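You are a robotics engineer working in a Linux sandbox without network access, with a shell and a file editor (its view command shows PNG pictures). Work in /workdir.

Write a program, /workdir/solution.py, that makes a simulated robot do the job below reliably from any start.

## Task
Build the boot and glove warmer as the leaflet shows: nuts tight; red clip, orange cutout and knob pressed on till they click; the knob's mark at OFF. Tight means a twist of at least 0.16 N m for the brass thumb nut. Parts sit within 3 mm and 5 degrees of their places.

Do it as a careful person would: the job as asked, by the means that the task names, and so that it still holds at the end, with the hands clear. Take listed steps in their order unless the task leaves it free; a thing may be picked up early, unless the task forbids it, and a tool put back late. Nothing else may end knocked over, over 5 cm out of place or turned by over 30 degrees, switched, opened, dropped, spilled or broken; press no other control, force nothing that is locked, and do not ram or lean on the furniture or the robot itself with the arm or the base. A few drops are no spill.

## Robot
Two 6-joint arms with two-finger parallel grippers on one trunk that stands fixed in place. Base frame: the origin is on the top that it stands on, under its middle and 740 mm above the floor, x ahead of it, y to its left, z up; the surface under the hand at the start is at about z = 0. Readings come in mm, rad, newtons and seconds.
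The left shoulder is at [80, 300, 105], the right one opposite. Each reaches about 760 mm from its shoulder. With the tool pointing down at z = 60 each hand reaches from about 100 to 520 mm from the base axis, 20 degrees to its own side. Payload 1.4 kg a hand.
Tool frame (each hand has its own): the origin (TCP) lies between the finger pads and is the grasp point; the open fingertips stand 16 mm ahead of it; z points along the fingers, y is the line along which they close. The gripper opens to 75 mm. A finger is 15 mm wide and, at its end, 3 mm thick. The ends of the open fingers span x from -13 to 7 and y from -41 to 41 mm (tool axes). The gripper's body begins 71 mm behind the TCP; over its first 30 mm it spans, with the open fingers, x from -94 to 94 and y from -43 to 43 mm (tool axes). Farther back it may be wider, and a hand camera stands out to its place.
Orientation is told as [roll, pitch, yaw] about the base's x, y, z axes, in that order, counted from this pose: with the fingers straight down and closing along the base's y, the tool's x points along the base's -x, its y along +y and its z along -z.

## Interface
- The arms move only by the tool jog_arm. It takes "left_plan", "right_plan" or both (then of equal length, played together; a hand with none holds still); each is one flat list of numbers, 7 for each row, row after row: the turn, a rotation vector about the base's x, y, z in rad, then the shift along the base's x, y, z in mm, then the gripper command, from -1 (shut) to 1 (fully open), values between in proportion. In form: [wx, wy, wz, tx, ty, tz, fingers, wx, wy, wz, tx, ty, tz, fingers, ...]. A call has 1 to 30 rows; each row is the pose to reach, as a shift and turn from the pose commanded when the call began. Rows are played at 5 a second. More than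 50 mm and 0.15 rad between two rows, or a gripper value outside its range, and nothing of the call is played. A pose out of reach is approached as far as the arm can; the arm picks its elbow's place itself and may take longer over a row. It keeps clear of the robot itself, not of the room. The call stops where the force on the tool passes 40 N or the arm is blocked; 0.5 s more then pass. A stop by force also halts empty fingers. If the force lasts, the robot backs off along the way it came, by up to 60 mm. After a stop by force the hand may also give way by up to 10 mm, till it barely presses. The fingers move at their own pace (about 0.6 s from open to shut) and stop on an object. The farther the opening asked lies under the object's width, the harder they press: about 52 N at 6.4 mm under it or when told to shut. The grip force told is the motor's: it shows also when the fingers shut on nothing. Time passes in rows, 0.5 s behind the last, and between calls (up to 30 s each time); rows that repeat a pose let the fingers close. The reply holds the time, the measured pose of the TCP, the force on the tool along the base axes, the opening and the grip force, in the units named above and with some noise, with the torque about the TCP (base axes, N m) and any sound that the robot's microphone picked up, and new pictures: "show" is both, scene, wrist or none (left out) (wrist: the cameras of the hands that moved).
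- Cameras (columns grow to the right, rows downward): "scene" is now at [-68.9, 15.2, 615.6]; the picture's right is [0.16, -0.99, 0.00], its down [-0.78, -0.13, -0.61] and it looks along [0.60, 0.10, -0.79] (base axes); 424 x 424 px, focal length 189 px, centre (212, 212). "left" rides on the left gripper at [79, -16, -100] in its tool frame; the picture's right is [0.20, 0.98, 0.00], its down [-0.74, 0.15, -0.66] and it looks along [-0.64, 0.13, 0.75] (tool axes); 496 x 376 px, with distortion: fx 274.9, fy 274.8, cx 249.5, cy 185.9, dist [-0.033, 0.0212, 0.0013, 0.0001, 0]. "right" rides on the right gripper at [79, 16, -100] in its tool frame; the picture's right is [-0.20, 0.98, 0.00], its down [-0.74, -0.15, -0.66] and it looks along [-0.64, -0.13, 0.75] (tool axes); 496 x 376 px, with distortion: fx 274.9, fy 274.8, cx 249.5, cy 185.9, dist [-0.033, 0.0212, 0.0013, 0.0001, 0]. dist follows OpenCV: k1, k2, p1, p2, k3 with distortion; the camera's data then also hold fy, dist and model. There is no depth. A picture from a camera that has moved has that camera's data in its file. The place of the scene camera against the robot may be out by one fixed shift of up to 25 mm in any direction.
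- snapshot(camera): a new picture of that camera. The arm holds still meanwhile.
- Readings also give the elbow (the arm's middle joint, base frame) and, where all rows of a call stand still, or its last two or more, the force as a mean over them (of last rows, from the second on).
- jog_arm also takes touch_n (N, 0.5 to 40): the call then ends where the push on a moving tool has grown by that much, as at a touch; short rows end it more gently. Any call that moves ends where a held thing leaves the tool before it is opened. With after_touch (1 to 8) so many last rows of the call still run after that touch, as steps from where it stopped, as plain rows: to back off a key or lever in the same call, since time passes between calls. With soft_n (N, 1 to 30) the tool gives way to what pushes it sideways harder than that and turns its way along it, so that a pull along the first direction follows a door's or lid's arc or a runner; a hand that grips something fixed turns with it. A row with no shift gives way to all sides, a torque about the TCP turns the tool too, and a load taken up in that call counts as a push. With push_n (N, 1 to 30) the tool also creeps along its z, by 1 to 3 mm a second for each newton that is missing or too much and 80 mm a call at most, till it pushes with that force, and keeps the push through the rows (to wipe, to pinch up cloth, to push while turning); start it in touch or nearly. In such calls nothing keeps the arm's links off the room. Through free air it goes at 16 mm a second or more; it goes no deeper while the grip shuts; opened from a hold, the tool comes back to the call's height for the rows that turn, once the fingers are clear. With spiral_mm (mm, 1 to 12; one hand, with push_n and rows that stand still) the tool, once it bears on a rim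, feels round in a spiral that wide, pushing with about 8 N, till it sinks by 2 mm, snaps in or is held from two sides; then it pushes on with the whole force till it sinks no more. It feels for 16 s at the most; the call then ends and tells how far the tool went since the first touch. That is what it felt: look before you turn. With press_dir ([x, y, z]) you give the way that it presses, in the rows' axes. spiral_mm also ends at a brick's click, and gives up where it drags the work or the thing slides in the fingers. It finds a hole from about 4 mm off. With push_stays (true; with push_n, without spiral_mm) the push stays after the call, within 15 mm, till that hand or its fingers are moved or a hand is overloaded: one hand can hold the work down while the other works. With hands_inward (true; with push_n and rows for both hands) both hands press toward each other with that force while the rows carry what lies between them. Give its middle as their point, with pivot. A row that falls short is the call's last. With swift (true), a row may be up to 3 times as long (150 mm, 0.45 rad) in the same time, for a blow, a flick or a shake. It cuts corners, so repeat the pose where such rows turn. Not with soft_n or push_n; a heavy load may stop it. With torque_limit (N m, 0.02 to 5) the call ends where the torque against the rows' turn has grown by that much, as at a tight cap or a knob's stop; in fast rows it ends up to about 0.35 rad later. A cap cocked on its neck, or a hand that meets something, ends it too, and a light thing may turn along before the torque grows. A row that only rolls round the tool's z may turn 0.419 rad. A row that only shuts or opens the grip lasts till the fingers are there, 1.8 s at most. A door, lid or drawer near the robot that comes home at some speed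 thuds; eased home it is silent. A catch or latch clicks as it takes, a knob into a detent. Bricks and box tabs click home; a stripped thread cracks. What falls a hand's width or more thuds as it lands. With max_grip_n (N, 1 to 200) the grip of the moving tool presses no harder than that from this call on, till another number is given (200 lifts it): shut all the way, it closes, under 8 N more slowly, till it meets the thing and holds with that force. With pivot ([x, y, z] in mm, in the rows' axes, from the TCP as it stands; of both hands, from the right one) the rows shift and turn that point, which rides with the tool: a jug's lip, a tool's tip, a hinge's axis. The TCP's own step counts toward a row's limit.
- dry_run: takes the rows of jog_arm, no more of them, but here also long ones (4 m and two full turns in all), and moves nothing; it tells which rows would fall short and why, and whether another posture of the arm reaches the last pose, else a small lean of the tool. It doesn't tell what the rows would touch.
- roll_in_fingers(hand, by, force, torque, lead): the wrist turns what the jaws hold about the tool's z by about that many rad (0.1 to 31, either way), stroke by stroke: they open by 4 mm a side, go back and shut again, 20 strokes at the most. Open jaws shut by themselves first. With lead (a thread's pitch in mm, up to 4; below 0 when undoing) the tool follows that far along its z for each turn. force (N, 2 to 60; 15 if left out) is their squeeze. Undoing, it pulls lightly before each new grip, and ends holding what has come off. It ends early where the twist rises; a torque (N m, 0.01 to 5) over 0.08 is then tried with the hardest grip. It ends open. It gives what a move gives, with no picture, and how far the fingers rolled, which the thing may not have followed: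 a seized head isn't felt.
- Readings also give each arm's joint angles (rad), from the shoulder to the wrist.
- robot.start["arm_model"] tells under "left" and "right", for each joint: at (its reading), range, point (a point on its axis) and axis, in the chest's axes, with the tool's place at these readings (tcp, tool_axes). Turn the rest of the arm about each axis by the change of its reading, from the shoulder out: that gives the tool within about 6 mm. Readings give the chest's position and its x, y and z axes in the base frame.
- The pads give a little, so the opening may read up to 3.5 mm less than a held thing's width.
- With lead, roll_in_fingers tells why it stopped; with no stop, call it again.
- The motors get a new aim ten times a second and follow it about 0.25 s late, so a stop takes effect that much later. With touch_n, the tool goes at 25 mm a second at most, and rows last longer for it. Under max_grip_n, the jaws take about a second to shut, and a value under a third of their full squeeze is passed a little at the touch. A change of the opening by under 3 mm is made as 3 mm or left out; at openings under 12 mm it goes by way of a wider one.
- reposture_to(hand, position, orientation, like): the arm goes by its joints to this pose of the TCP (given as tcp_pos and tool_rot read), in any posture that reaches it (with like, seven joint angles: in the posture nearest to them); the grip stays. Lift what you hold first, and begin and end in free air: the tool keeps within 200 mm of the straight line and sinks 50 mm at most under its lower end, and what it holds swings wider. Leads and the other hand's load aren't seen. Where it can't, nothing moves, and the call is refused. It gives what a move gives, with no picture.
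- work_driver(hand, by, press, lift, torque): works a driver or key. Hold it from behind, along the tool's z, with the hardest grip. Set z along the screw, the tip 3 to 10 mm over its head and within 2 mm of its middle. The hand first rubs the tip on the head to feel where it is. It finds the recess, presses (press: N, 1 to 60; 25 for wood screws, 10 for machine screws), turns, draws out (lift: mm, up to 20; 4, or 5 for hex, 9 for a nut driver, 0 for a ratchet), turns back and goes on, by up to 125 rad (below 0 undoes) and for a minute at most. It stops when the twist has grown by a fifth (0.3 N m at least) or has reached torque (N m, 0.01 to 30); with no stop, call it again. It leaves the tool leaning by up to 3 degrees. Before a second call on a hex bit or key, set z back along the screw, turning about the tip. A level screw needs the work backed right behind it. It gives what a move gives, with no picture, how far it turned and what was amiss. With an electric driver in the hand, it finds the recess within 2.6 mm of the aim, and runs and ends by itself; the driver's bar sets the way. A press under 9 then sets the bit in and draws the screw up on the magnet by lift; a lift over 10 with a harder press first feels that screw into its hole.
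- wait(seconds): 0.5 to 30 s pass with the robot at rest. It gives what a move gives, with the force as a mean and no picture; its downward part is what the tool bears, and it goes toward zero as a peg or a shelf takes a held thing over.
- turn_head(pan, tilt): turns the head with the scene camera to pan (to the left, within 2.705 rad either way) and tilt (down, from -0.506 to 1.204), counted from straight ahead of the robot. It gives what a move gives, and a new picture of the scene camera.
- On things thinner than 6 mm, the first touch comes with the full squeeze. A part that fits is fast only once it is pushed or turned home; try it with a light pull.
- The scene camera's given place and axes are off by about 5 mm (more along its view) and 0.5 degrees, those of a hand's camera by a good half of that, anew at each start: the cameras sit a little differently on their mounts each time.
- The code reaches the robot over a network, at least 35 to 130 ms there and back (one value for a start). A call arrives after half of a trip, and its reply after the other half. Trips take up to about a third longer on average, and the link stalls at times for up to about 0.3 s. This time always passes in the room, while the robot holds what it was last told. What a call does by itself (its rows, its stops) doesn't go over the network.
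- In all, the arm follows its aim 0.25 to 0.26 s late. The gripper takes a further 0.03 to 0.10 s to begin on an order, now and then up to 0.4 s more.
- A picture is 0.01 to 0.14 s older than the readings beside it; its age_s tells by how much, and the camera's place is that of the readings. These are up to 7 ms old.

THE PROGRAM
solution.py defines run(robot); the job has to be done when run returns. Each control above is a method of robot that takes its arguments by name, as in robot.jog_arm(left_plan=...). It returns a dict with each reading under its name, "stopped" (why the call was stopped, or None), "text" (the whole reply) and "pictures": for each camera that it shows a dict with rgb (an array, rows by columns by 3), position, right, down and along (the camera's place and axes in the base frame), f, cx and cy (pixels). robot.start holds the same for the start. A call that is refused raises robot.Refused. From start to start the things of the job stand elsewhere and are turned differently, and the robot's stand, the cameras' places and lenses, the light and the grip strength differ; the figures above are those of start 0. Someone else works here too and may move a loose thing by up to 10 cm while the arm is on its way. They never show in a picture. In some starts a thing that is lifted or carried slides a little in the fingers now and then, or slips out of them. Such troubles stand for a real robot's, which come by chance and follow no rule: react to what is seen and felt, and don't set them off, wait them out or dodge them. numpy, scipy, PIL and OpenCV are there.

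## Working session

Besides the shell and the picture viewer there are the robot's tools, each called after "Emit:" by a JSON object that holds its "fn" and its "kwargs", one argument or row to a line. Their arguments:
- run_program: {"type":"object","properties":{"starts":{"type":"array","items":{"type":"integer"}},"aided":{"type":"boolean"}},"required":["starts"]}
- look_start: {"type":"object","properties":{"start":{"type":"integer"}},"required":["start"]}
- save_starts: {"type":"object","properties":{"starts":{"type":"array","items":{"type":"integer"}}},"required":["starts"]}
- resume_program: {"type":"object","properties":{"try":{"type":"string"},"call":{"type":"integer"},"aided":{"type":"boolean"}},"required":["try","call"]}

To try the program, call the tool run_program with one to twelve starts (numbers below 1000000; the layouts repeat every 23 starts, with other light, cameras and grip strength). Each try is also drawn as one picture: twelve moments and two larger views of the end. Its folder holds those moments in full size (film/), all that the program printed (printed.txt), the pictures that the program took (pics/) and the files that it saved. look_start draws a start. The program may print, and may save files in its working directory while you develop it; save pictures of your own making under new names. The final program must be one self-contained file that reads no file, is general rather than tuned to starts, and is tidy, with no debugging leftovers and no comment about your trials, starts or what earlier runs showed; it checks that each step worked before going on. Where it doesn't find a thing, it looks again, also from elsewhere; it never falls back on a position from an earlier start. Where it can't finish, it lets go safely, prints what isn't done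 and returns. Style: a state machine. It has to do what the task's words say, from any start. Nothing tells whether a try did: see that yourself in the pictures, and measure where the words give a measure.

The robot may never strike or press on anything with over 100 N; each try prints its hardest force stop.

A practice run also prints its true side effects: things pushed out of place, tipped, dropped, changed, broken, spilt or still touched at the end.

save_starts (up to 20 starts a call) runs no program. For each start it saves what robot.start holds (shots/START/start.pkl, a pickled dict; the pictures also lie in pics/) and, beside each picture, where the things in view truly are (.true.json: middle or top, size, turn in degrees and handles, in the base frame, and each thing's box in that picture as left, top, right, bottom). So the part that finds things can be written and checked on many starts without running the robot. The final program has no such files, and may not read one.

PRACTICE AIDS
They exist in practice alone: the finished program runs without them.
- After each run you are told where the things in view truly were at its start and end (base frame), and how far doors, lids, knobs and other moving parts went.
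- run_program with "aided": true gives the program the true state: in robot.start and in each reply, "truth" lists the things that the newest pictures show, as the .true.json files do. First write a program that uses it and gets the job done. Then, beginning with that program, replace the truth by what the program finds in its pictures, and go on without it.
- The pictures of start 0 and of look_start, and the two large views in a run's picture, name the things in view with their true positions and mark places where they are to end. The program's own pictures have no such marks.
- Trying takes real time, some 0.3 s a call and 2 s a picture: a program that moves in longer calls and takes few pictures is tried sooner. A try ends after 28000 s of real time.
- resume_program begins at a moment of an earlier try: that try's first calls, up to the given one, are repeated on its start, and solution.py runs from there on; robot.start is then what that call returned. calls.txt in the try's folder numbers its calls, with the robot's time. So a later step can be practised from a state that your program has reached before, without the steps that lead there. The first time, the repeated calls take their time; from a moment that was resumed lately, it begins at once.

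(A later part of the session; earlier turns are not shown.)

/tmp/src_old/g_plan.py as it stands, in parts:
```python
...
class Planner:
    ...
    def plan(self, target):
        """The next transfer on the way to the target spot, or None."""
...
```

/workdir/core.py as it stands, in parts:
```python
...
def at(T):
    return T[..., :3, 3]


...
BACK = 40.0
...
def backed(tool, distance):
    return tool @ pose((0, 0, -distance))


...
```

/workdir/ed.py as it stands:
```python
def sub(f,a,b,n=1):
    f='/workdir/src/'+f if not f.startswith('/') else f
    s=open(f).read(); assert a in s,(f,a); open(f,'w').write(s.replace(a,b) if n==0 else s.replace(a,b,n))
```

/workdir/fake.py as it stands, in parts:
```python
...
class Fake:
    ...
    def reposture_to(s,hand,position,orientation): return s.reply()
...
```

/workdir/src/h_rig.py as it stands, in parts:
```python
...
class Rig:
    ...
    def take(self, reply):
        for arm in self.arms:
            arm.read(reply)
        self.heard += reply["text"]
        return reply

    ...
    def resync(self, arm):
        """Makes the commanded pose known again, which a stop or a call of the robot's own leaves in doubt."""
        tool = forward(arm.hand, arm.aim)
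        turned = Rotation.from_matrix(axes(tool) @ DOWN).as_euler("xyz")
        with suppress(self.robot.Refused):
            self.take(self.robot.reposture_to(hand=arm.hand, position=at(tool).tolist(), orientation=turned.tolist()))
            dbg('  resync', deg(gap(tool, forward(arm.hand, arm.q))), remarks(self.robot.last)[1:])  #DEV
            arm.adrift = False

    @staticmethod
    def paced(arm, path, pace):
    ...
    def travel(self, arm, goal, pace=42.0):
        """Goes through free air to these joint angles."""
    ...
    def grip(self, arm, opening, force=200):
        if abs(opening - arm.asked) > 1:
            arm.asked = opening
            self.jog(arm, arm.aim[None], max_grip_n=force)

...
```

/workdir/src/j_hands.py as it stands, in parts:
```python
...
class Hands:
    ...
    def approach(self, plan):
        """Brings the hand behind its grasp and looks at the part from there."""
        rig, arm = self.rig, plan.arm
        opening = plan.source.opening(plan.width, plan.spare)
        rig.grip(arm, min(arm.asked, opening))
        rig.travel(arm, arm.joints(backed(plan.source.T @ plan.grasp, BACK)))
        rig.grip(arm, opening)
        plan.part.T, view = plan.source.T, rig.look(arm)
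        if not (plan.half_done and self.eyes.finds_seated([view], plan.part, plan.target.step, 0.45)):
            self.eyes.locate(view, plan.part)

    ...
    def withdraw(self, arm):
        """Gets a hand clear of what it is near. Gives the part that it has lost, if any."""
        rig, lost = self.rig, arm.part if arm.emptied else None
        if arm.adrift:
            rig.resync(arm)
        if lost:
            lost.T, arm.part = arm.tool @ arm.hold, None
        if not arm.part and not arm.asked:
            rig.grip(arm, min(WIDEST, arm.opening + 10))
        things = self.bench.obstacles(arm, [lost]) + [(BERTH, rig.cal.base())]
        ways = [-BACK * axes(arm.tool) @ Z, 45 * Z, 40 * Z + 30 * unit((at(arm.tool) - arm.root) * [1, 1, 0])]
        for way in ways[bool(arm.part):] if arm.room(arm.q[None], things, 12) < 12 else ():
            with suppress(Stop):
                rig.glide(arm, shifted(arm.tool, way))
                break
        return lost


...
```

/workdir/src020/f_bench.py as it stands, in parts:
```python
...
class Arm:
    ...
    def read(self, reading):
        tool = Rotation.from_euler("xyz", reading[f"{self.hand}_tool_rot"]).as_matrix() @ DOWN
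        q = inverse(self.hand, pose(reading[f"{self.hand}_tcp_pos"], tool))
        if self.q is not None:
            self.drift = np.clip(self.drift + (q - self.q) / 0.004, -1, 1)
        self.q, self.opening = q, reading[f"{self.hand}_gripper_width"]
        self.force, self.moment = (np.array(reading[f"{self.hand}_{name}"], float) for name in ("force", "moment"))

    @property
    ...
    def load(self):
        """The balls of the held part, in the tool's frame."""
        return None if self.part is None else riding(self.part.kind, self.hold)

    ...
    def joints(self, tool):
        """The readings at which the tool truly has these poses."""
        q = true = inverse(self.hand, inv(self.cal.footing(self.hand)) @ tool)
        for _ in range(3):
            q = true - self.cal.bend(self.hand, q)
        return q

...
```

```bash
cd /workdir && python3 - <<'EOF'
from ed import sub
sub('j_hands.py','''        rig.grip(arm, min(arm.asked, opening))
        rig.travel(arm, arm.joints(backed(plan.source.T @ plan.grasp, BACK)))''','''        rig.resync(arm)
        rig.grip(arm, min(arm.asked, opening))
        rig.travel(arm, arm.joints(backed(plan.source.T @ plan.grasp, BACK)))''')
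sub('h_rig.py','''            self.take(self.robot.reposture_to(hand=arm.hand, position=at(tool).tolist(), orientation=turned.tolist()))
''','''            reply = self.robot.reposture_to(hand=arm.hand, position=at(tool).tolist(), orientation=turned.tolist(),
                                            like=arm.posture)
            arm.adrift = bool(self.take(reply)["stopped"])
''')
sub('h_rig.py','''  #DEV
            arm.adrift = False
''','''  #DEV
''')
sub('f_bench.py','''        self.q, self.opening = q, reading[f"{self.hand}_gripper_width"]
''','''        self.q, self.opening = q, reading[f"{self.hand}_gripper_width"]
        self.posture = [float(angle) for angle in reading[f"{self.hand}_joint angles"]]
''')
EOF
grep -n -A10 "def resync" src/h_rig.py; python3 - <<'EOF'
import pickle
d=pickle.load(open('/workdir/shots/0/start.pkl','rb'));print([k for k in d])
EOF
python3 build.py final; python3 -m pyflakes solution.py 2>&1 | head; grep -nE "dbg|keep\(|trace\(|deg\(|sounds|remarks|DEV" solution.py; awk 'length>120 {print FNR}' solution.py; wc solution.py
```

```text
78:    def resync(self, arm):
79-        """Makes the commanded pose known again, which a stop or a call of the robot's own leaves in doubt."""
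80-        tool = forward(arm.hand, arm.aim)
81-        turned = Rotation.from_matrix(axes(tool) @ DOWN).as_euler("xyz")
82-        with suppress(self.robot.Refused):
83-            reply = self.robot.reposture_to(hand=arm.hand, position=at(tool).tolist(), orientation=turned.tolist(),
84-                                            like=arm.posture)
85-            arm.adrift = bool(self.take(reply)["stopped"])
86-            dbg('  resync', deg(gap(tool, forward(arm.hand, arm.q))), remarks(self.robot.last)[1:])  #DEV
87-
88-    @staticmethod
['stopped', 'text', 'clock', 'left_tcp_pos', 'left_tool_rot', 'left_force', 'left_moment', 'left_gripper_width', 'left_gripper_force', 'left_joint angles', 'left_elbow', 'right_tcp_pos', 'right_tool_rot', 'right_force', 'right_moment', 'right_gripper_width', 'right_gripper_force', 'right_joint angles', 'right_elbow', 'chest position', 'chest axes', 'head pan, tilt', 'pictures', 'arm_model']
python3.13: No module named pyflakes
1002:        return view.focal[0] * np.sqrt(np.trace(doubt[:3, :3]) + np.trace(doubt[3:, 3:]) / 300 ** 2)
  2724  16351 136002 solution.py
```

Emit:
{"fn": "run_program", "kwargs": {
  "starts": [46,47]
}}

```text
start 46: the program ran to its end; ended at 1470 s after 796 calls; force stops 0; side effects: none; picture: runs/023_start46/film.png
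truly, at the start (base frame, mm): white fan wheel middle [446.0, -179.0, 20.0], turned 9.0 degrees; copper heater block middle [455.0, -275.0, 26.0], turned -90.0 degrees; green dust filter middle [455.0, -330.0, 29.0], turned -90.0 degrees; black charcoal filter middle [519.0, -432.0, 23.0], turned -9.0 degrees; black warmer deck middle [261.0, 396.0, 22.0], turned 82.0 degrees; long air pipe middle [478.0, 452.0, 75.0], turned 67.0 degrees; blue boot nozzle middle [408.0, 388.0, 32.0], turned 70.0 degrees; short air pipe middle [496.0, 279.0, 51.0], turned 57.0 degrees; yellow glove nozzle middle [285.0, -285.0, 32.0], turned -90.0 degrees; long air pipe middle [421.0, 293.0, 81.0], turned -12.0 degrees; blue boot nozzle middle [389.0, 174.0, 32.0], turned 180.0 degrees; short air pipe middle [483.0, 45.0, 51.0], turned -63.0 degrees; yellow glove nozzle middle [285.0, -365.0, 32.0], turned -90.0 degrees; red fan clip middle [490.0, -79.0, 12.0], turned 125.0 degrees; orange thermal cutout middle [443.0, -376.0, 14.0], turned -137.0 degrees; brass thumb nut middle [460.0, -443.0, 8.0], turned 171.0 degrees
truly, at the end (base frame, mm): black warmer deck middle [345.0, 5.0, 82.0], turned -90.0 degrees; long air pipe middle [387.0, -47.0, 147.0], turned 46.0 degrees; blue boot nozzle middle [388.0, 57.0, 232.0], turned 21.0 degrees; short air pipe middle [303.0, 57.0, 117.0], turned -10.0 degrees; yellow glove nozzle middle [302.0, -48.0, 172.0], turned -19.0 degrees; long air pipe middle [387.0, 57.0, 147.0], turned -40.0 degrees; blue boot nozzle middle [388.0, -47.0, 232.0], turned 112.0 degrees; short air pipe middle [303.0, -47.0, 117.0], turned -89.0 degrees; yellow glove nozzle middle [302.0, 57.0, 172.0], turned 9.0 degrees; brass thumb nut middle [345.0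, -103.0, 80.0], turned -167.0 degrees; brass thumb nut middle [345.0, 113.0, 80.0], turned -137.0 degrees; white timer knob middle [235.0, 5.0, 46.0], turned -90.0 degrees
Fitted the orange cutout.
Fitted the fan wheel.
Fitted the heater.
Setback: the red clip has moved
Fitted the red clip.
Fitted the dust filter.
Fitted the charcoal filter.
Fitted the deck.
Fitted the knob.
Fitted the thumb nut.
Fitted the thumb nut.
Fitted the short pipe.
Fitted the short pipe.
Fitted the long pipe.
Fitted the long pipe.
Fitted the yellow nozzle.
Fitted the yellow nozzle.
Fitted the blue nozzle.
Setback: the blue nozzle is held awkwardly
Fitted the blue nozzle.
The warmer is built.

start 47: the program ran to its end; ended at 1536 s after 775 calls; force stops 0; side effects: none; picture: runs/023_start47/film.png
truly, at the start (base frame, mm): white fan wheel middle [445.0, 5.0, 20.0], turned -90.0 degrees; copper heater block middle [452.0, -52.0, 26.0], turned 98.0 degrees; green dust filter middle [516.0, -87.0, 23.0], turned -16.0 degrees; black charcoal filter middle [496.0, -155.0, 29.0], turned 100.0 degrees; black warmer deck middle [200.0, 539.0, 22.0], turned 30.0 degrees; blue boot nozzle middle [400.0, 555.0, 32.0], turned -90.0 degrees; short air pipe middle [456.0, 571.0, 51.0], turned -95.0 degrees; yellow glove nozzle middle [285.0, -85.0, 32.0], turned -90.0 degrees; long air pipe middle [594.0, 677.0, 16.0], turned -86.0 degrees; blue boot nozzle middle [412.0, 378.0, 32.0], turned -109.0 degrees; short air pipe middle [480.0, 326.0, 51.0], turned 21.0 degrees; yellow glove nozzle middle [281.0, -186.0, 32.0], turned -37.0 degrees; orange thermal cutout middle [418.0, -265.0, 8.0], turned -47.0 degrees; brass thumb nut middle [375.0, -110.0, 14.0], turned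 -90.0 degrees; brass thumb nut middle [375.0, -180.0, 14.0], turned -90.0 degrees; white timer knob middle [285.0, 5.0, 16.0], turned -90.0 degrees
truly, at the end (base frame, mm): black warmer deck middle [346.0, 204.0, 82.0], turned -90.0 degrees; long air pipe middle [389.0, 256.0, 147.0], turned -149.0 degrees; blue boot nozzle middle [390.0, 151.0, 232.0], turned -155.0 degrees; short air pipe middle [304.0, 152.0, 117.0], turned 75.0 degrees; yellow glove nozzle middle [303.0, 256.0, 172.0], turned -42.0 degrees; long air pipe middle [389.0, 152.0, 147.0], turned 153.0 degrees; blue boot nozzle middle [390.0, 256.0, 232.0], turned -45.0 degrees; short air pipe middle [304.0, 255.0, 117.0], turned 5.0 degrees; yellow glove nozzle middle [305.0, 152.0, 172.0], turned -6.0 degrees; brass thumb nut middle [346.0, 312.0, 80.0], turned -117.0 degrees; brass thumb nut middle [347.0, 96.0, 80.0], turned -141.0 degrees; white timer knob middle [236.0, 204.0, 46.0], turned -90.0 degrees; grey warmer case middle [321.0, 204.0, 47.0], turned -90.0 degrees; brown parts board middle [345.0, 205.0, 11.0], turned -90.0 degrees
Fitted the orange cutout.
Fitted the fan wheel.
Fitted the heater.
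Setback: the red clip isn't where it was
Fitted the red clip.
Fitted the dust filter.
Fitted the charcoal filter.
Fitted the deck.
Fitted the knob.
Fitted the thumb nut.
Fitted the thumb nut.
Fitted the short pipe.
Fitted the short pipe.
Fitted the long pipe.
Fitted the long pipe.
Fitted the yellow nozzle.
Fitted the yellow nozzle.
Fitted the blue nozzle.
Fitted the blue nozzle.
The warmer is built.
```

```bash
cd /workdir && sed -n 118,235p src/d_view.py
```

```text
        placed = [(solid, T @ local) for solid, local in things]
        found = [self.edge_samples(*thing, [*others, *placed[:k], *placed[k + 1:]]) for k, thing in enumerate(placed)]
        return [np.vstack(column) for column in zip(*found)]

    def edge_scores(self, pixels, normals):
        """How well sets of edge samples lie on the picture's edges."""
        spots = np.clip(pixels + 0.5, 0, self.size - 1).astype(int)
        return (self.edge_maps[direction_of(normals), spots[..., 1], spots[..., 0]] * self.framed(pixels, 0)).mean(-1)

    def edge_peaks(self, pixels, normals, reach):
        """Offsets and weights of the three strongest edges across each sample."""
        steps = np.arange(-reach - 0.5, reach + 0.6, 0.5)
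        grid = (pixels[:, None] + normals[:, None] * steps[:, None]).astype(np.float32)
        slope = sum(cv2.remap(s, grid[..., 0], grid[..., 1], cv2.INTER_CUBIC) * normals[:, k, None, None]
                    for k, s in enumerate(self.slopes))
        slope = np.sqrt((slope ** 2).mean(-1))
        before, here, after = slope[:, :-2], slope[:, 1:-1], slope[:, 2:]
        peaks = np.where((here > before) & (here >= after), here, 0)
        offsets = steps[1:-1] + 0.25 * (before - after) / np.minimum(before - 2 * here + after, -1e-6)
        best = np.argsort(-peaks, 1)[:, :3]
        peaks, offsets = np.take_along_axis(peaks, best, 1), np.take_along_axis(offsets, best, 1)
        weights = np.clip((peaks / self.grain - 1.5) / 4, 0, 1) * np.sqrt(peaks / np.maximum(peaks[:, :1], 1e-6))
        return np.where(peaks > 0, offsets, 0), weights


@dataclass
class Fit:
    T: np.ndarray
    info: np.ndarray      # what the pictures tell about a nudge of T
    support: float = 0.0  # share of the edge samples that lie on an edge of the picture
    even: float = 0.0     # the same, but long edges don't outvote short ones that run another way
    count: int = 0


def fit_edges(views, things, T, info, others=(), reaches=(4, 2, 1.5), start=None):
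    """Fits the frame that some (solid, pose) pairs share to the edges in the views.

    T is the expected pose and info the inverse covariance of its nudge. The search begins at start, or at T.
    """
    current = T if start is None else start
    for reach in reaches:
        found = []
        for view in views:
            points, pixels, normals, rates, blurs = view.outline(things, current, others)
            if len(points):
                found.append((np.c_[np.cross(points - at(current), rates), rates], blurs, direction_of(normals),
                              *view.edge_peaks(pixels, normals, reach)))
        if not found:
            return Fit(current, np.zeros((6, 6)))
        rows, blurs, directions, offsets, weights = (np.concatenate(column) for column in zip(*found))
        step, so_far = np.zeros(6), gap(T, current)
        for spread in np.geomspace(reach / 2, max(0.45, reach / 6), 6):
            misses = offsets - (rows @ step)[:, None]
            likely = weights * np.exp(-0.5 * misses ** 2 / (spread ** 2 + blurs ** 2))
            share = likely / (likely.sum(1, keepdims=True) + 0.25) / (1 + (blurs / max(spread, 0.7)) ** 2)
            seen = rows.T @ (rows * share.sum(1, keepdims=True))
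            step = np.linalg.solve(seen + info, rows.T @ (share * offsets).sum(1) - info @ so_far)
        current = nudged(current, step)
    misses = offsets - (rows @ step)[:, None]
    hits = (weights * np.exp(-0.5 * misses ** 2 / (0.5 + blurs ** 2))).max(1)
    even = np.average(hits, weights=1 / (np.bincount(directions)[directions] + 8))
    return Fit(current, seen, float(hits.mean()), float(even), len(rows))


def certainty(turns, shifts, rot=np.eye(3)):
    """Inverse covariance of a nudge from its standard deviations (degrees, mm) along the axes rot."""
    both = np.kron(np.eye(2), rot)
    return both @ np.diag(np.r_[rad(np.broadcast_to(turns, 3)), np.broadcast_to(shifts, 3)] ** -2.0) @ both.T


def lever(arm):
    """Turns a nudge about one point into the same nudge about a point that lies arm further."""
    out = np.eye(6)
    out[3:, :3] = np.cross(np.eye(3), arm).T
    return out


def best_starts(view, things, T, poses, others=(), count=3):
    """Of some poses near T, a few unlike ones in which the things' edges fall best on the picture's."""
    points, _, normals, *_ = view.outline(things, T, others)
    if len(points) < 10:
        return []
    pick = np.linspace(0, len(points) - 1, min(len(points), 150)).astype(int)
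    points, normals = carry(inv(T), points[pick]), normals[pick]
    scores = np.concatenate([view.edge_scores(view.project(carry(some, points)), normals)
                             for some in np.array_split(poses, len(poses) // 1000 + 1)])
    poses = poses[np.argsort(-scores)[:100]]
    pixels, starts = view.project(carry(poses, points)), []
    while len(poses) and len(starts) < count:
        starts.append(poses[0])
        unlike = norm(pixels - pixels[0]).mean(1) > 3.5
        poses, pixels = poses[unlike], pixels[unlike]
    return starts


def scan_camera(view, things, span):
    """Camera poses, turned by up to span pixels, from which the fixtures' edges fall best on the picture's."""
    _, pixels, normals, *_ = view.outline(things, HERE)
    if len(pixels) < 60:
        return []
    pick = np.linspace(0, len(pixels) - 1, min(len(pixels), 350)).astype(int)
    pans = np.stack(np.meshgrid(*[np.arange(-span, span + 1, 3.0)] * 2), -1).reshape(-1, 2) / view.focal
    flat, ranked = (pixels[pick] - view.centre) / view.focal, []
    for roll, zoom in itertools.product(rad([-4, -2, 0, 2, 4]), (0.94, 1, 1.06)):
        rots = turn(np.c_[pans[:, 1], -pans[:, 0], np.full(len(pans), roll)])
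        local = np.c_[flat.mean(0) + (flat - flat.mean(0)) * zoom, np.ones(len(flat))] @ rots
        scores = view.edge_scores(local[..., :2] / local[..., 2:] * view.focal + view.centre, normals[pick])
        ranked.append((scores.max(), pose(view.eye / zoom, axes(view.camera) @ rots[scores.argmax()])))
    return [camera for _, camera in sorted(ranked, key=lambda entry: -entry[0])[:5]]


# ---------------------------------------------------------------- self-calibration

class Calibration:
    """Where the tools and cameras truly are in the board's frame, learnt from the pictures of the case and board.

    For each arm: the joints' zero errors, their give under the arm's weight, their play, the camera's mount and
    the arm's footing. The last three unknowns are the board's heading and place in the base frame.
```

```bash
cd /workdir && ls && wc -l src/*.py solution.py && cat build.py wrap.py
```

```text
__pycache__
all3.sh
build.py
c1.py
c2.py
c3.py
c4.py
c5.py
c6.py
cams5.pkl
ck
cols.pkl
core.py
d1.py
d2.py
d3.py
d4.py
d5.py
d6.py
data.py
dev.py
dg.py
e1.py
e2.py
e3.py
e4.py
e5.py
ed.py
errfit.py
f1.py
fake.py
fitgeo.py
fv.py
geo.py
harness.py
hv.py
i1.py
i2.py
i3.py
i4.py
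i5.py
k1.py
k2.py
k3.py
k4.py
k5.py
k6.py
k7.py
k8.py
kin.py
kin0.py
mk.py
mont.py
n1.py
n2.py
n3.py
n4.py
old.py
ortho.py
p1.py
p2.py
p3.py
p4.py
pics
runs
s1.py
s2.py
s3.py
sb.py
sfm.py
shots
sm.py
solution.py
src
src015
src018
src019
src020
st.py
start0
t1.py
t2.py
t3.py
t4.py
t5.py
t6.py
t7.py
tab.py
tq.py
tq2.py
tq3.py
tr.py
tr2.py
u1.py
v
v6.pkl
vw.py
wrap.py
   187 src/a_head.py
    47 src/a_hue.py
   233 src/b_solid.py
   240 src/c_models.py
   329 src/d_view.py
   333 src/e_detect.py
   225 src/f_bench.py
   206 src/g_plan.py
   206 src/h_rig.py
   439 src/j_hands.py
   302 src/k_job.py
  2724 solution.py
  5471 total
import glob,sys
src=''.join(open(f).read() for f in sorted(glob.glob('/workdir/src/*.py')))
open('/workdir/core.py','w').write(src+'\n\ndef dbg(*a): pass\ndef keep(*a): pass\ndef trace(*a): pass\n')
if len(sys.argv)>1 and sys.argv[1]=='final':
    open('/workdir/solution.py','w').write(''.join(l for l in src.splitlines(True) if not l.rstrip().endswith('#DEV')))
import sys,os
os.environ['OPENBLAS_NUM_THREADS']='1'
sys.path.insert(0,'/workdir')
from harness import *
def run(robot):
    job,state=session(robot,skip=False)
    drive(job,state)
```

```bash
cd /workdir && cat src/k_job.py
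```

```text
# ---------------------------------------------------------------- looking over the table

CELLS = np.array(list(itertools.product(range(-280, 301, 40), range(-560, 561, 40), [15.0])))
CASE_MARKS = np.array(list(itertools.product((-110, -40, 70), (-110, -40, 40, 110), [40.0])))


class Scout:
    """Takes views of the table with the hands' cameras and finds the loose parts in them."""

    def __init__(self, rig):
        self.rig, self.bench, self.eyes, self.views = rig, rig.bench, Eyes(rig), []

    @property
    def blockers(self):
        return [(BULK, self.bench.case), (LEAFLET, self.bench.leaflet)]

    def peer(self, arm, points, wants, blockers=()):
        """Takes a view that shows much of what is wanted and is unlike the last ones. Tells if there was one."""
        rig, wanted = self.rig, wants > 0
        q = viewpoints(arm, rig.rng, 1500)
        worth = sight_quality(arm, q, points[wanted], blockers) @ wants[wanted]
        worth *= 1 - np.minimum(norm((q - arm.aim) * JOINT_REACH) / 3000, 0.5)
        for view in self.views[-8:]:
            if view.hand == arm.hand:
                worth *= np.clip(norm(q - view.q) / 1.2, 0.3, 1)
        best = np.argsort(-worth)[:300]
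        best = best[arm.room(q[best], self.bench.obstacles() + self.bench.unseen, 30, WIDEST) > 22]
        if not len(best) or worth[best[0]] < 0.5:
            return False
        rig.make_room(arm)
        rig.travel(arm, q[best[0]])
        rig.grip(arm, WIDEST)
        self.views.append(rig.look(arm))
        return True

    def cover(self, arm, cells, wants, count):
        """Takes views of the wanted cells on an arm's side, and lowers the wants by what they show."""
        distance = np.array([norm(cells[:, :2] - other.root[:2]) for other in (arm, *self.rig.arms)])
        own, enough = distance[0] < distance.min(0) + 120, min(3, 0.04 * wants.sum())
        for _ in range(count):
            if (wants * own).sum() < enough or not self.peer(arm, cells, wants * own, self.blockers):
                break
            shown = sight_quality(arm, arm.q[None], cells, self.blockers)[0]
            gain = (wants * own * shown).sum()
            wants *= 0.3 ** shown
            if gain < enough:
                break

    def survey(self):
        """Learns how the arms and cameras truly stand, and finds the leaflet and the parts."""
        rig, bench = self.rig, self.bench
        wants = np.where(clearance(CELLS[:, None], np.zeros(1), self.blockers + [(TRUNK, rig.cal.base())]) > 1, 1.0, 0)
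        wants *= np.where(np.abs(CELLS[:, 0] - 60) < 240, 1, 0.5)
        for arm in rig.arms:
            for _ in range(4):
                if self.peer(arm, CASE_MARKS, np.ones(len(CASE_MARKS))):
                    wants *= 0.5 ** sight_quality(arm, arm.q[None], CELLS, self.blockers)[0]
            self.cover(arm, CELLS, wants, 12)
            rig.park(arm)
        for view in self.views:
            if view.sighting.support < 0.5 or view.sighting.count < 400:
                view.camera = rig.cal.camera(view.hand, view.q, view.drift)
        bench.leaflet = find_leaflet(self.views)
        self.identify(WITHIN_REACH, BARE)

    def review(self):
        """Looks at the case with an empty hand, and notes if it has slid."""
        bench, marks = self.bench, carry(self.bench.case, CASE_MARKS)
        arm = min(bench.arms, key=lambda arm: (arm.part is not None, norm(at(arm.tool) - at(bench.case))))
        try:
            if self.peer(arm, marks, np.ones(len(marks))):
                self.eyes.case_in(self.views.pop(), at(bench.case), bench.standing())
        finally:
            bench.jostled = False

    def search(self, step, centre, radius, count, afresh):
        """Looks for the missing parts round a point and in a step's seat; if afresh, for all the loose parts there."""
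        rig, bench = self.rig, self.bench
        area = np.clip([centre[:2] - radius, centre[:2] + radius], *WITHIN_REACH)
        height = np.clip(max(kind.size.max() for kind in bench.missing) + 8, 50, 160)
        bench.unseen = [(Solid(Box(*area.T, (0, height))), HERE)]
        cells = CELLS[norm((CELLS - centre)[:, :2]) < radius]
        cells[BULK.distance(carry(inv(bench.case), cells)) < 0, 2] = DECK_TOP + 10
        wants = np.where(clearance(cells[:, None], np.zeros(1), self.blockers + [(TRUNK, rig.cal.base())]) > 1, 1.0, 0)
        for arm in sorted(rig.arms, key=lambda arm: norm(at(arm.tool) - centre)):
            self.cover(arm, cells, wants, count)
        doubted = [part for part in bench.loose if afresh and norm((part.middle - centre)[:2]) < radius - 50]
        bench.parts = [part for part in bench.parts if part not in doubted]
        if step.kind in bench.missing:
            seated = Part(step.kind, bench.seat(step))
            if self.eyes.finds_seated(self.views, seated, step, 0.55):
                bench.parts.append(seated)
        self.identify(area, bench.ground())

    def identify(self, area, ground):
        bench = self.bench
        finder = Finder(self.views, bench.standing() + [(TRUNK, self.rig.cal.base())], ground, self.rig.rng)
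        found = [Part(kind, T) for kind, T in finder.parts(bench.missing, area)]
        dbg('found', len(self.views), 'views', [(p.kind.name, p.middle.round()) for p in found if len(found) < 9])  #DEV
        bench.parts, bench.unseen, self.views = bench.parts + found, [], []


# ---------------------------------------------------------------- the job, as a state machine

class Job:
    """Each state is a method that does one thing and gives the next state."""
    MOST_SETBACKS = 12
    SEARCHES = ((130, 3, False), (260, 5, True), (1500, 12, True), (1500, 12, True))

    def __init__(self, robot):
        self.rig = Rig(robot)
        self.bench = self.hands = self.scout = self.plan = None
        self.to_do, self.flaws, self.setbacks, self.searches, self.last_seen = list(STEPS), [], 0, 0, np.zeros(3)

    def work(self):
        state = self.begin
        while state:
            state = self.advance(state)
        undone = self.flaws + [f"fitting the {step.kind.name}" for step in self.to_do]
        print("Not done: " + ", ".join(undone) if undone else "The warmer is built.")

    def advance(self, state):
        try:
            return state()
        except (Setback, self.rig.robot.Refused, ArithmeticError, ValueError) as setback:
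            print(f"Setback: {setback}")
            self.setbacks += 1
            if state in (self.reseat, self.turn) or state == self.deliver and self.plan.target.step:
                self.bench.jostled = True
            if isinstance(setback, Missing):
                self.forget(setback.part)
            if self.setbacks > self.MOST_SETBACKS + 3:
                return None
            return self.recover

    def forget(self, part):
        self.last_seen, self.searches = part.middle, 0
        self.bench.parts.remove(part)

    def step_done(self):
        print(f"Fitted the {self.to_do.pop(0).kind.name}.")
        self.setbacks = 0
        return self.choose

    def begin(self):
        """Finds the board with the head's camera and lifts the hands."""
        robot = self.rig.robot
        heads = ((0, 0.9), (0.4, 0.9), (-0.4, 0.9), (0, 1.15), (0, 0.65))
        replies = itertools.chain([robot.start], (robot.turn_head(pan=pan, tilt=tilt) for pan, tilt in heads))
        boards = (find_board(View(r["pictures"]["scene"], camera_of(r["pictures"]["scene"]))) for r in replies)
        board = next((board for board in boards if board is not None), None)
        if board is None:
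            print("The board with the case is nowhere to be seen.")
            return None
        self.rig.anchor(board)
        self.bench, self.hands, self.scout = self.rig.bench, Hands(self.rig), Scout(self.rig)
        for arm in self.rig.arms:
            self.rig.rise(arm)
        return self.survey

    def survey(self):
        for arm in self.rig.arms:
            self.rig.park(arm)
        self.scout.survey()
        self.searches = 2
        return self.choose

    def search(self):
        """Looks for what is missing, each time in a wider circle."""
        self.searches += 1
        self.scout.search(self.to_do[0], self.last_seen, *self.SEARCHES[self.searches - 1])
        return self.choose

    def review(self):
        self.scout.review()
        return self.choose

    def choose(self):
        """Decides what to do next."""
        bench = self.bench
        if not self.to_do or self.setbacks > self.MOST_SETBACKS:
            return self.finish
        step, held = self.to_do[0], next((arm.part for arm in bench.arms if arm.part), None)
        parts = [part for part in bench.loose if part.kind is step.kind]
        begun = any(part.step is step for part in bench.fitted)
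        if not held and not begun and bench.missing and self.searches < len(self.SEARCHES) - bool(parts):
            return self.search
        if bench.jostled:
            return self.review
        if begun:
            return self.turn
        self.plan = self.plan_held(held, step) if held else self.plan_loose(parts, step)
        dbg(self.plan)  #DEV
        if self.plan:
            return self.deliver if held else self.fetch
        if held or not parts:
            return self.finish
        raise Missing(parts[0])

    def plan_held(self, part, step):
        """The part in the hand goes on to its seat, unless that has failed again or it was only in the way."""
        wanted = part.kind is step.kind
        for least in (0.8, -2) if wanted and self.setbacks % 3 != 2 else ():
            plan = Planner(self.bench, part, 0, least).to_seat(step)
            if plan:
                return plan
        return self.plan_rest(part, 0 if wanted else 120)

    def plan_rest(self, part, away):
        return Planner(self.bench, part).aside(away) or Planner(self.bench, part, 0, -15).aside(0)

    def plan_loose(self, parts, step):
        """The cheapest transfer for a step; else one that clears the way for it; else a tight one."""
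        def cheapest(*options):
            plans = [Planner(bench, part, self.setbacks, *options).to_seat(step) for part in parts]
            return min(filter(None, plans), key=lambda plan: plan.cost, default=None)

        def clearing():
            places = np.array([at(bench.seat(step)), *[part.middle for part in parts]])
            near = sorted(bench.loose, key=lambda other: other.kind.solid.distance(carry(inv(other.T), places)).min())
            for other in [other for other in near if other not in parts][:3]:
                plan = Planner(bench, other, self.setbacks).aside(120)
                if plan and cheapest(0.8, 13, [other]):
                    return plan
            return None

        bench = self.bench
        return cheapest(0.8, 13) or cheapest(-0.5, 8) or clearing() or cheapest(-4, 8)

    def fetch(self):
        """Picks the planned part up, if it is where the plan has it."""
        plan = self.plan
        self.rig.make_room(plan.arm)
        self.hands.approach(plan)
        if unlike(plan.source.T, plan.part.T, plan.part.kind) > 5 + 2 * self.setbacks:
            raise Setback(f"the {plan.part.kind.name} has moved")
        self.hands.grasp(plan)
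        if plan.half_done and (plan.target.step.snug or self.setbacks % 2):
            return self.reseat
        self.hands.lift(plan.arm)
        return self.deliver if unlike(inv(plan.grasp), plan.arm.hold, plan.part.kind) < 4 else self.choose

    def deliver(self):
        """Takes the held part to its seat, or sets it down to be taken anew."""
        plan = self.plan
        self.rig.make_room(plan.arm)
        self.hands.bring(plan)
        if not plan.target.step:
            self.hands.set_down(plan)
            return self.choose
        return self.after_fit(self.hands.fit(plan, self.hands.enter(plan), wary=True))

    def reseat(self):
        """Presses a part home that has been found in its seat, but not at rest there."""
        plan, self.rig.heard = self.plan, ""
        plan.target.T = plan.part.kind.likest(plan.target.T, plan.part.T)
        return self.after_fit(self.hands.fit(plan, self.hands.sighted_seat(plan), wary=False))

    def after_fit(self, miss):
        kind = self.plan.part.kind
        return self.turn if kind is NUT or kind is KNOB and abs(miss[2]) > rad(2.5) else self.step_done()

    def turn(self):
        """Tightens the nut, or sets the knob's mark to OFF."""
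        part = next(part for part in self.bench.fitted if part.step is self.to_do[0])
        turning = Turning(self.rig, part)
        self.rig.make_room(turning.arm)
        if part.kind is NUT:
            turning.tighten()
        elif not turning.zero():
            self.flaws.append("setting the knob's mark to OFF")
        return self.step_done()

    def recover(self):
        """Gets the hands clear after a setback. Where setbacks heap up, what is known of the part is doubted."""
        for arm in self.rig.arms:
            lost = self.hands.withdraw(arm)
            if lost:
                self.forget(lost)
        if not self.bench.parts:
            return self.survey
        if self.setbacks % 3 == 0 and self.plan and self.plan.part in self.bench.loose:
            self.forget(self.plan.part)
            self.searches = 1
        return self.choose

    def finish(self):
        """Sets down what a hand still holds and parks the arms."""
        for arm in self.rig.arms:
            plan = arm.part and self.plan_rest(arm.part, 0)
            if plan:
                self.hands.bring(plan)
                self.hands.set_down(plan)
            self.rig.grip(arm, max(arm.asked, 40))
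            self.rig.park(arm)
        return None


def run(robot):
    Job(robot).work()
```

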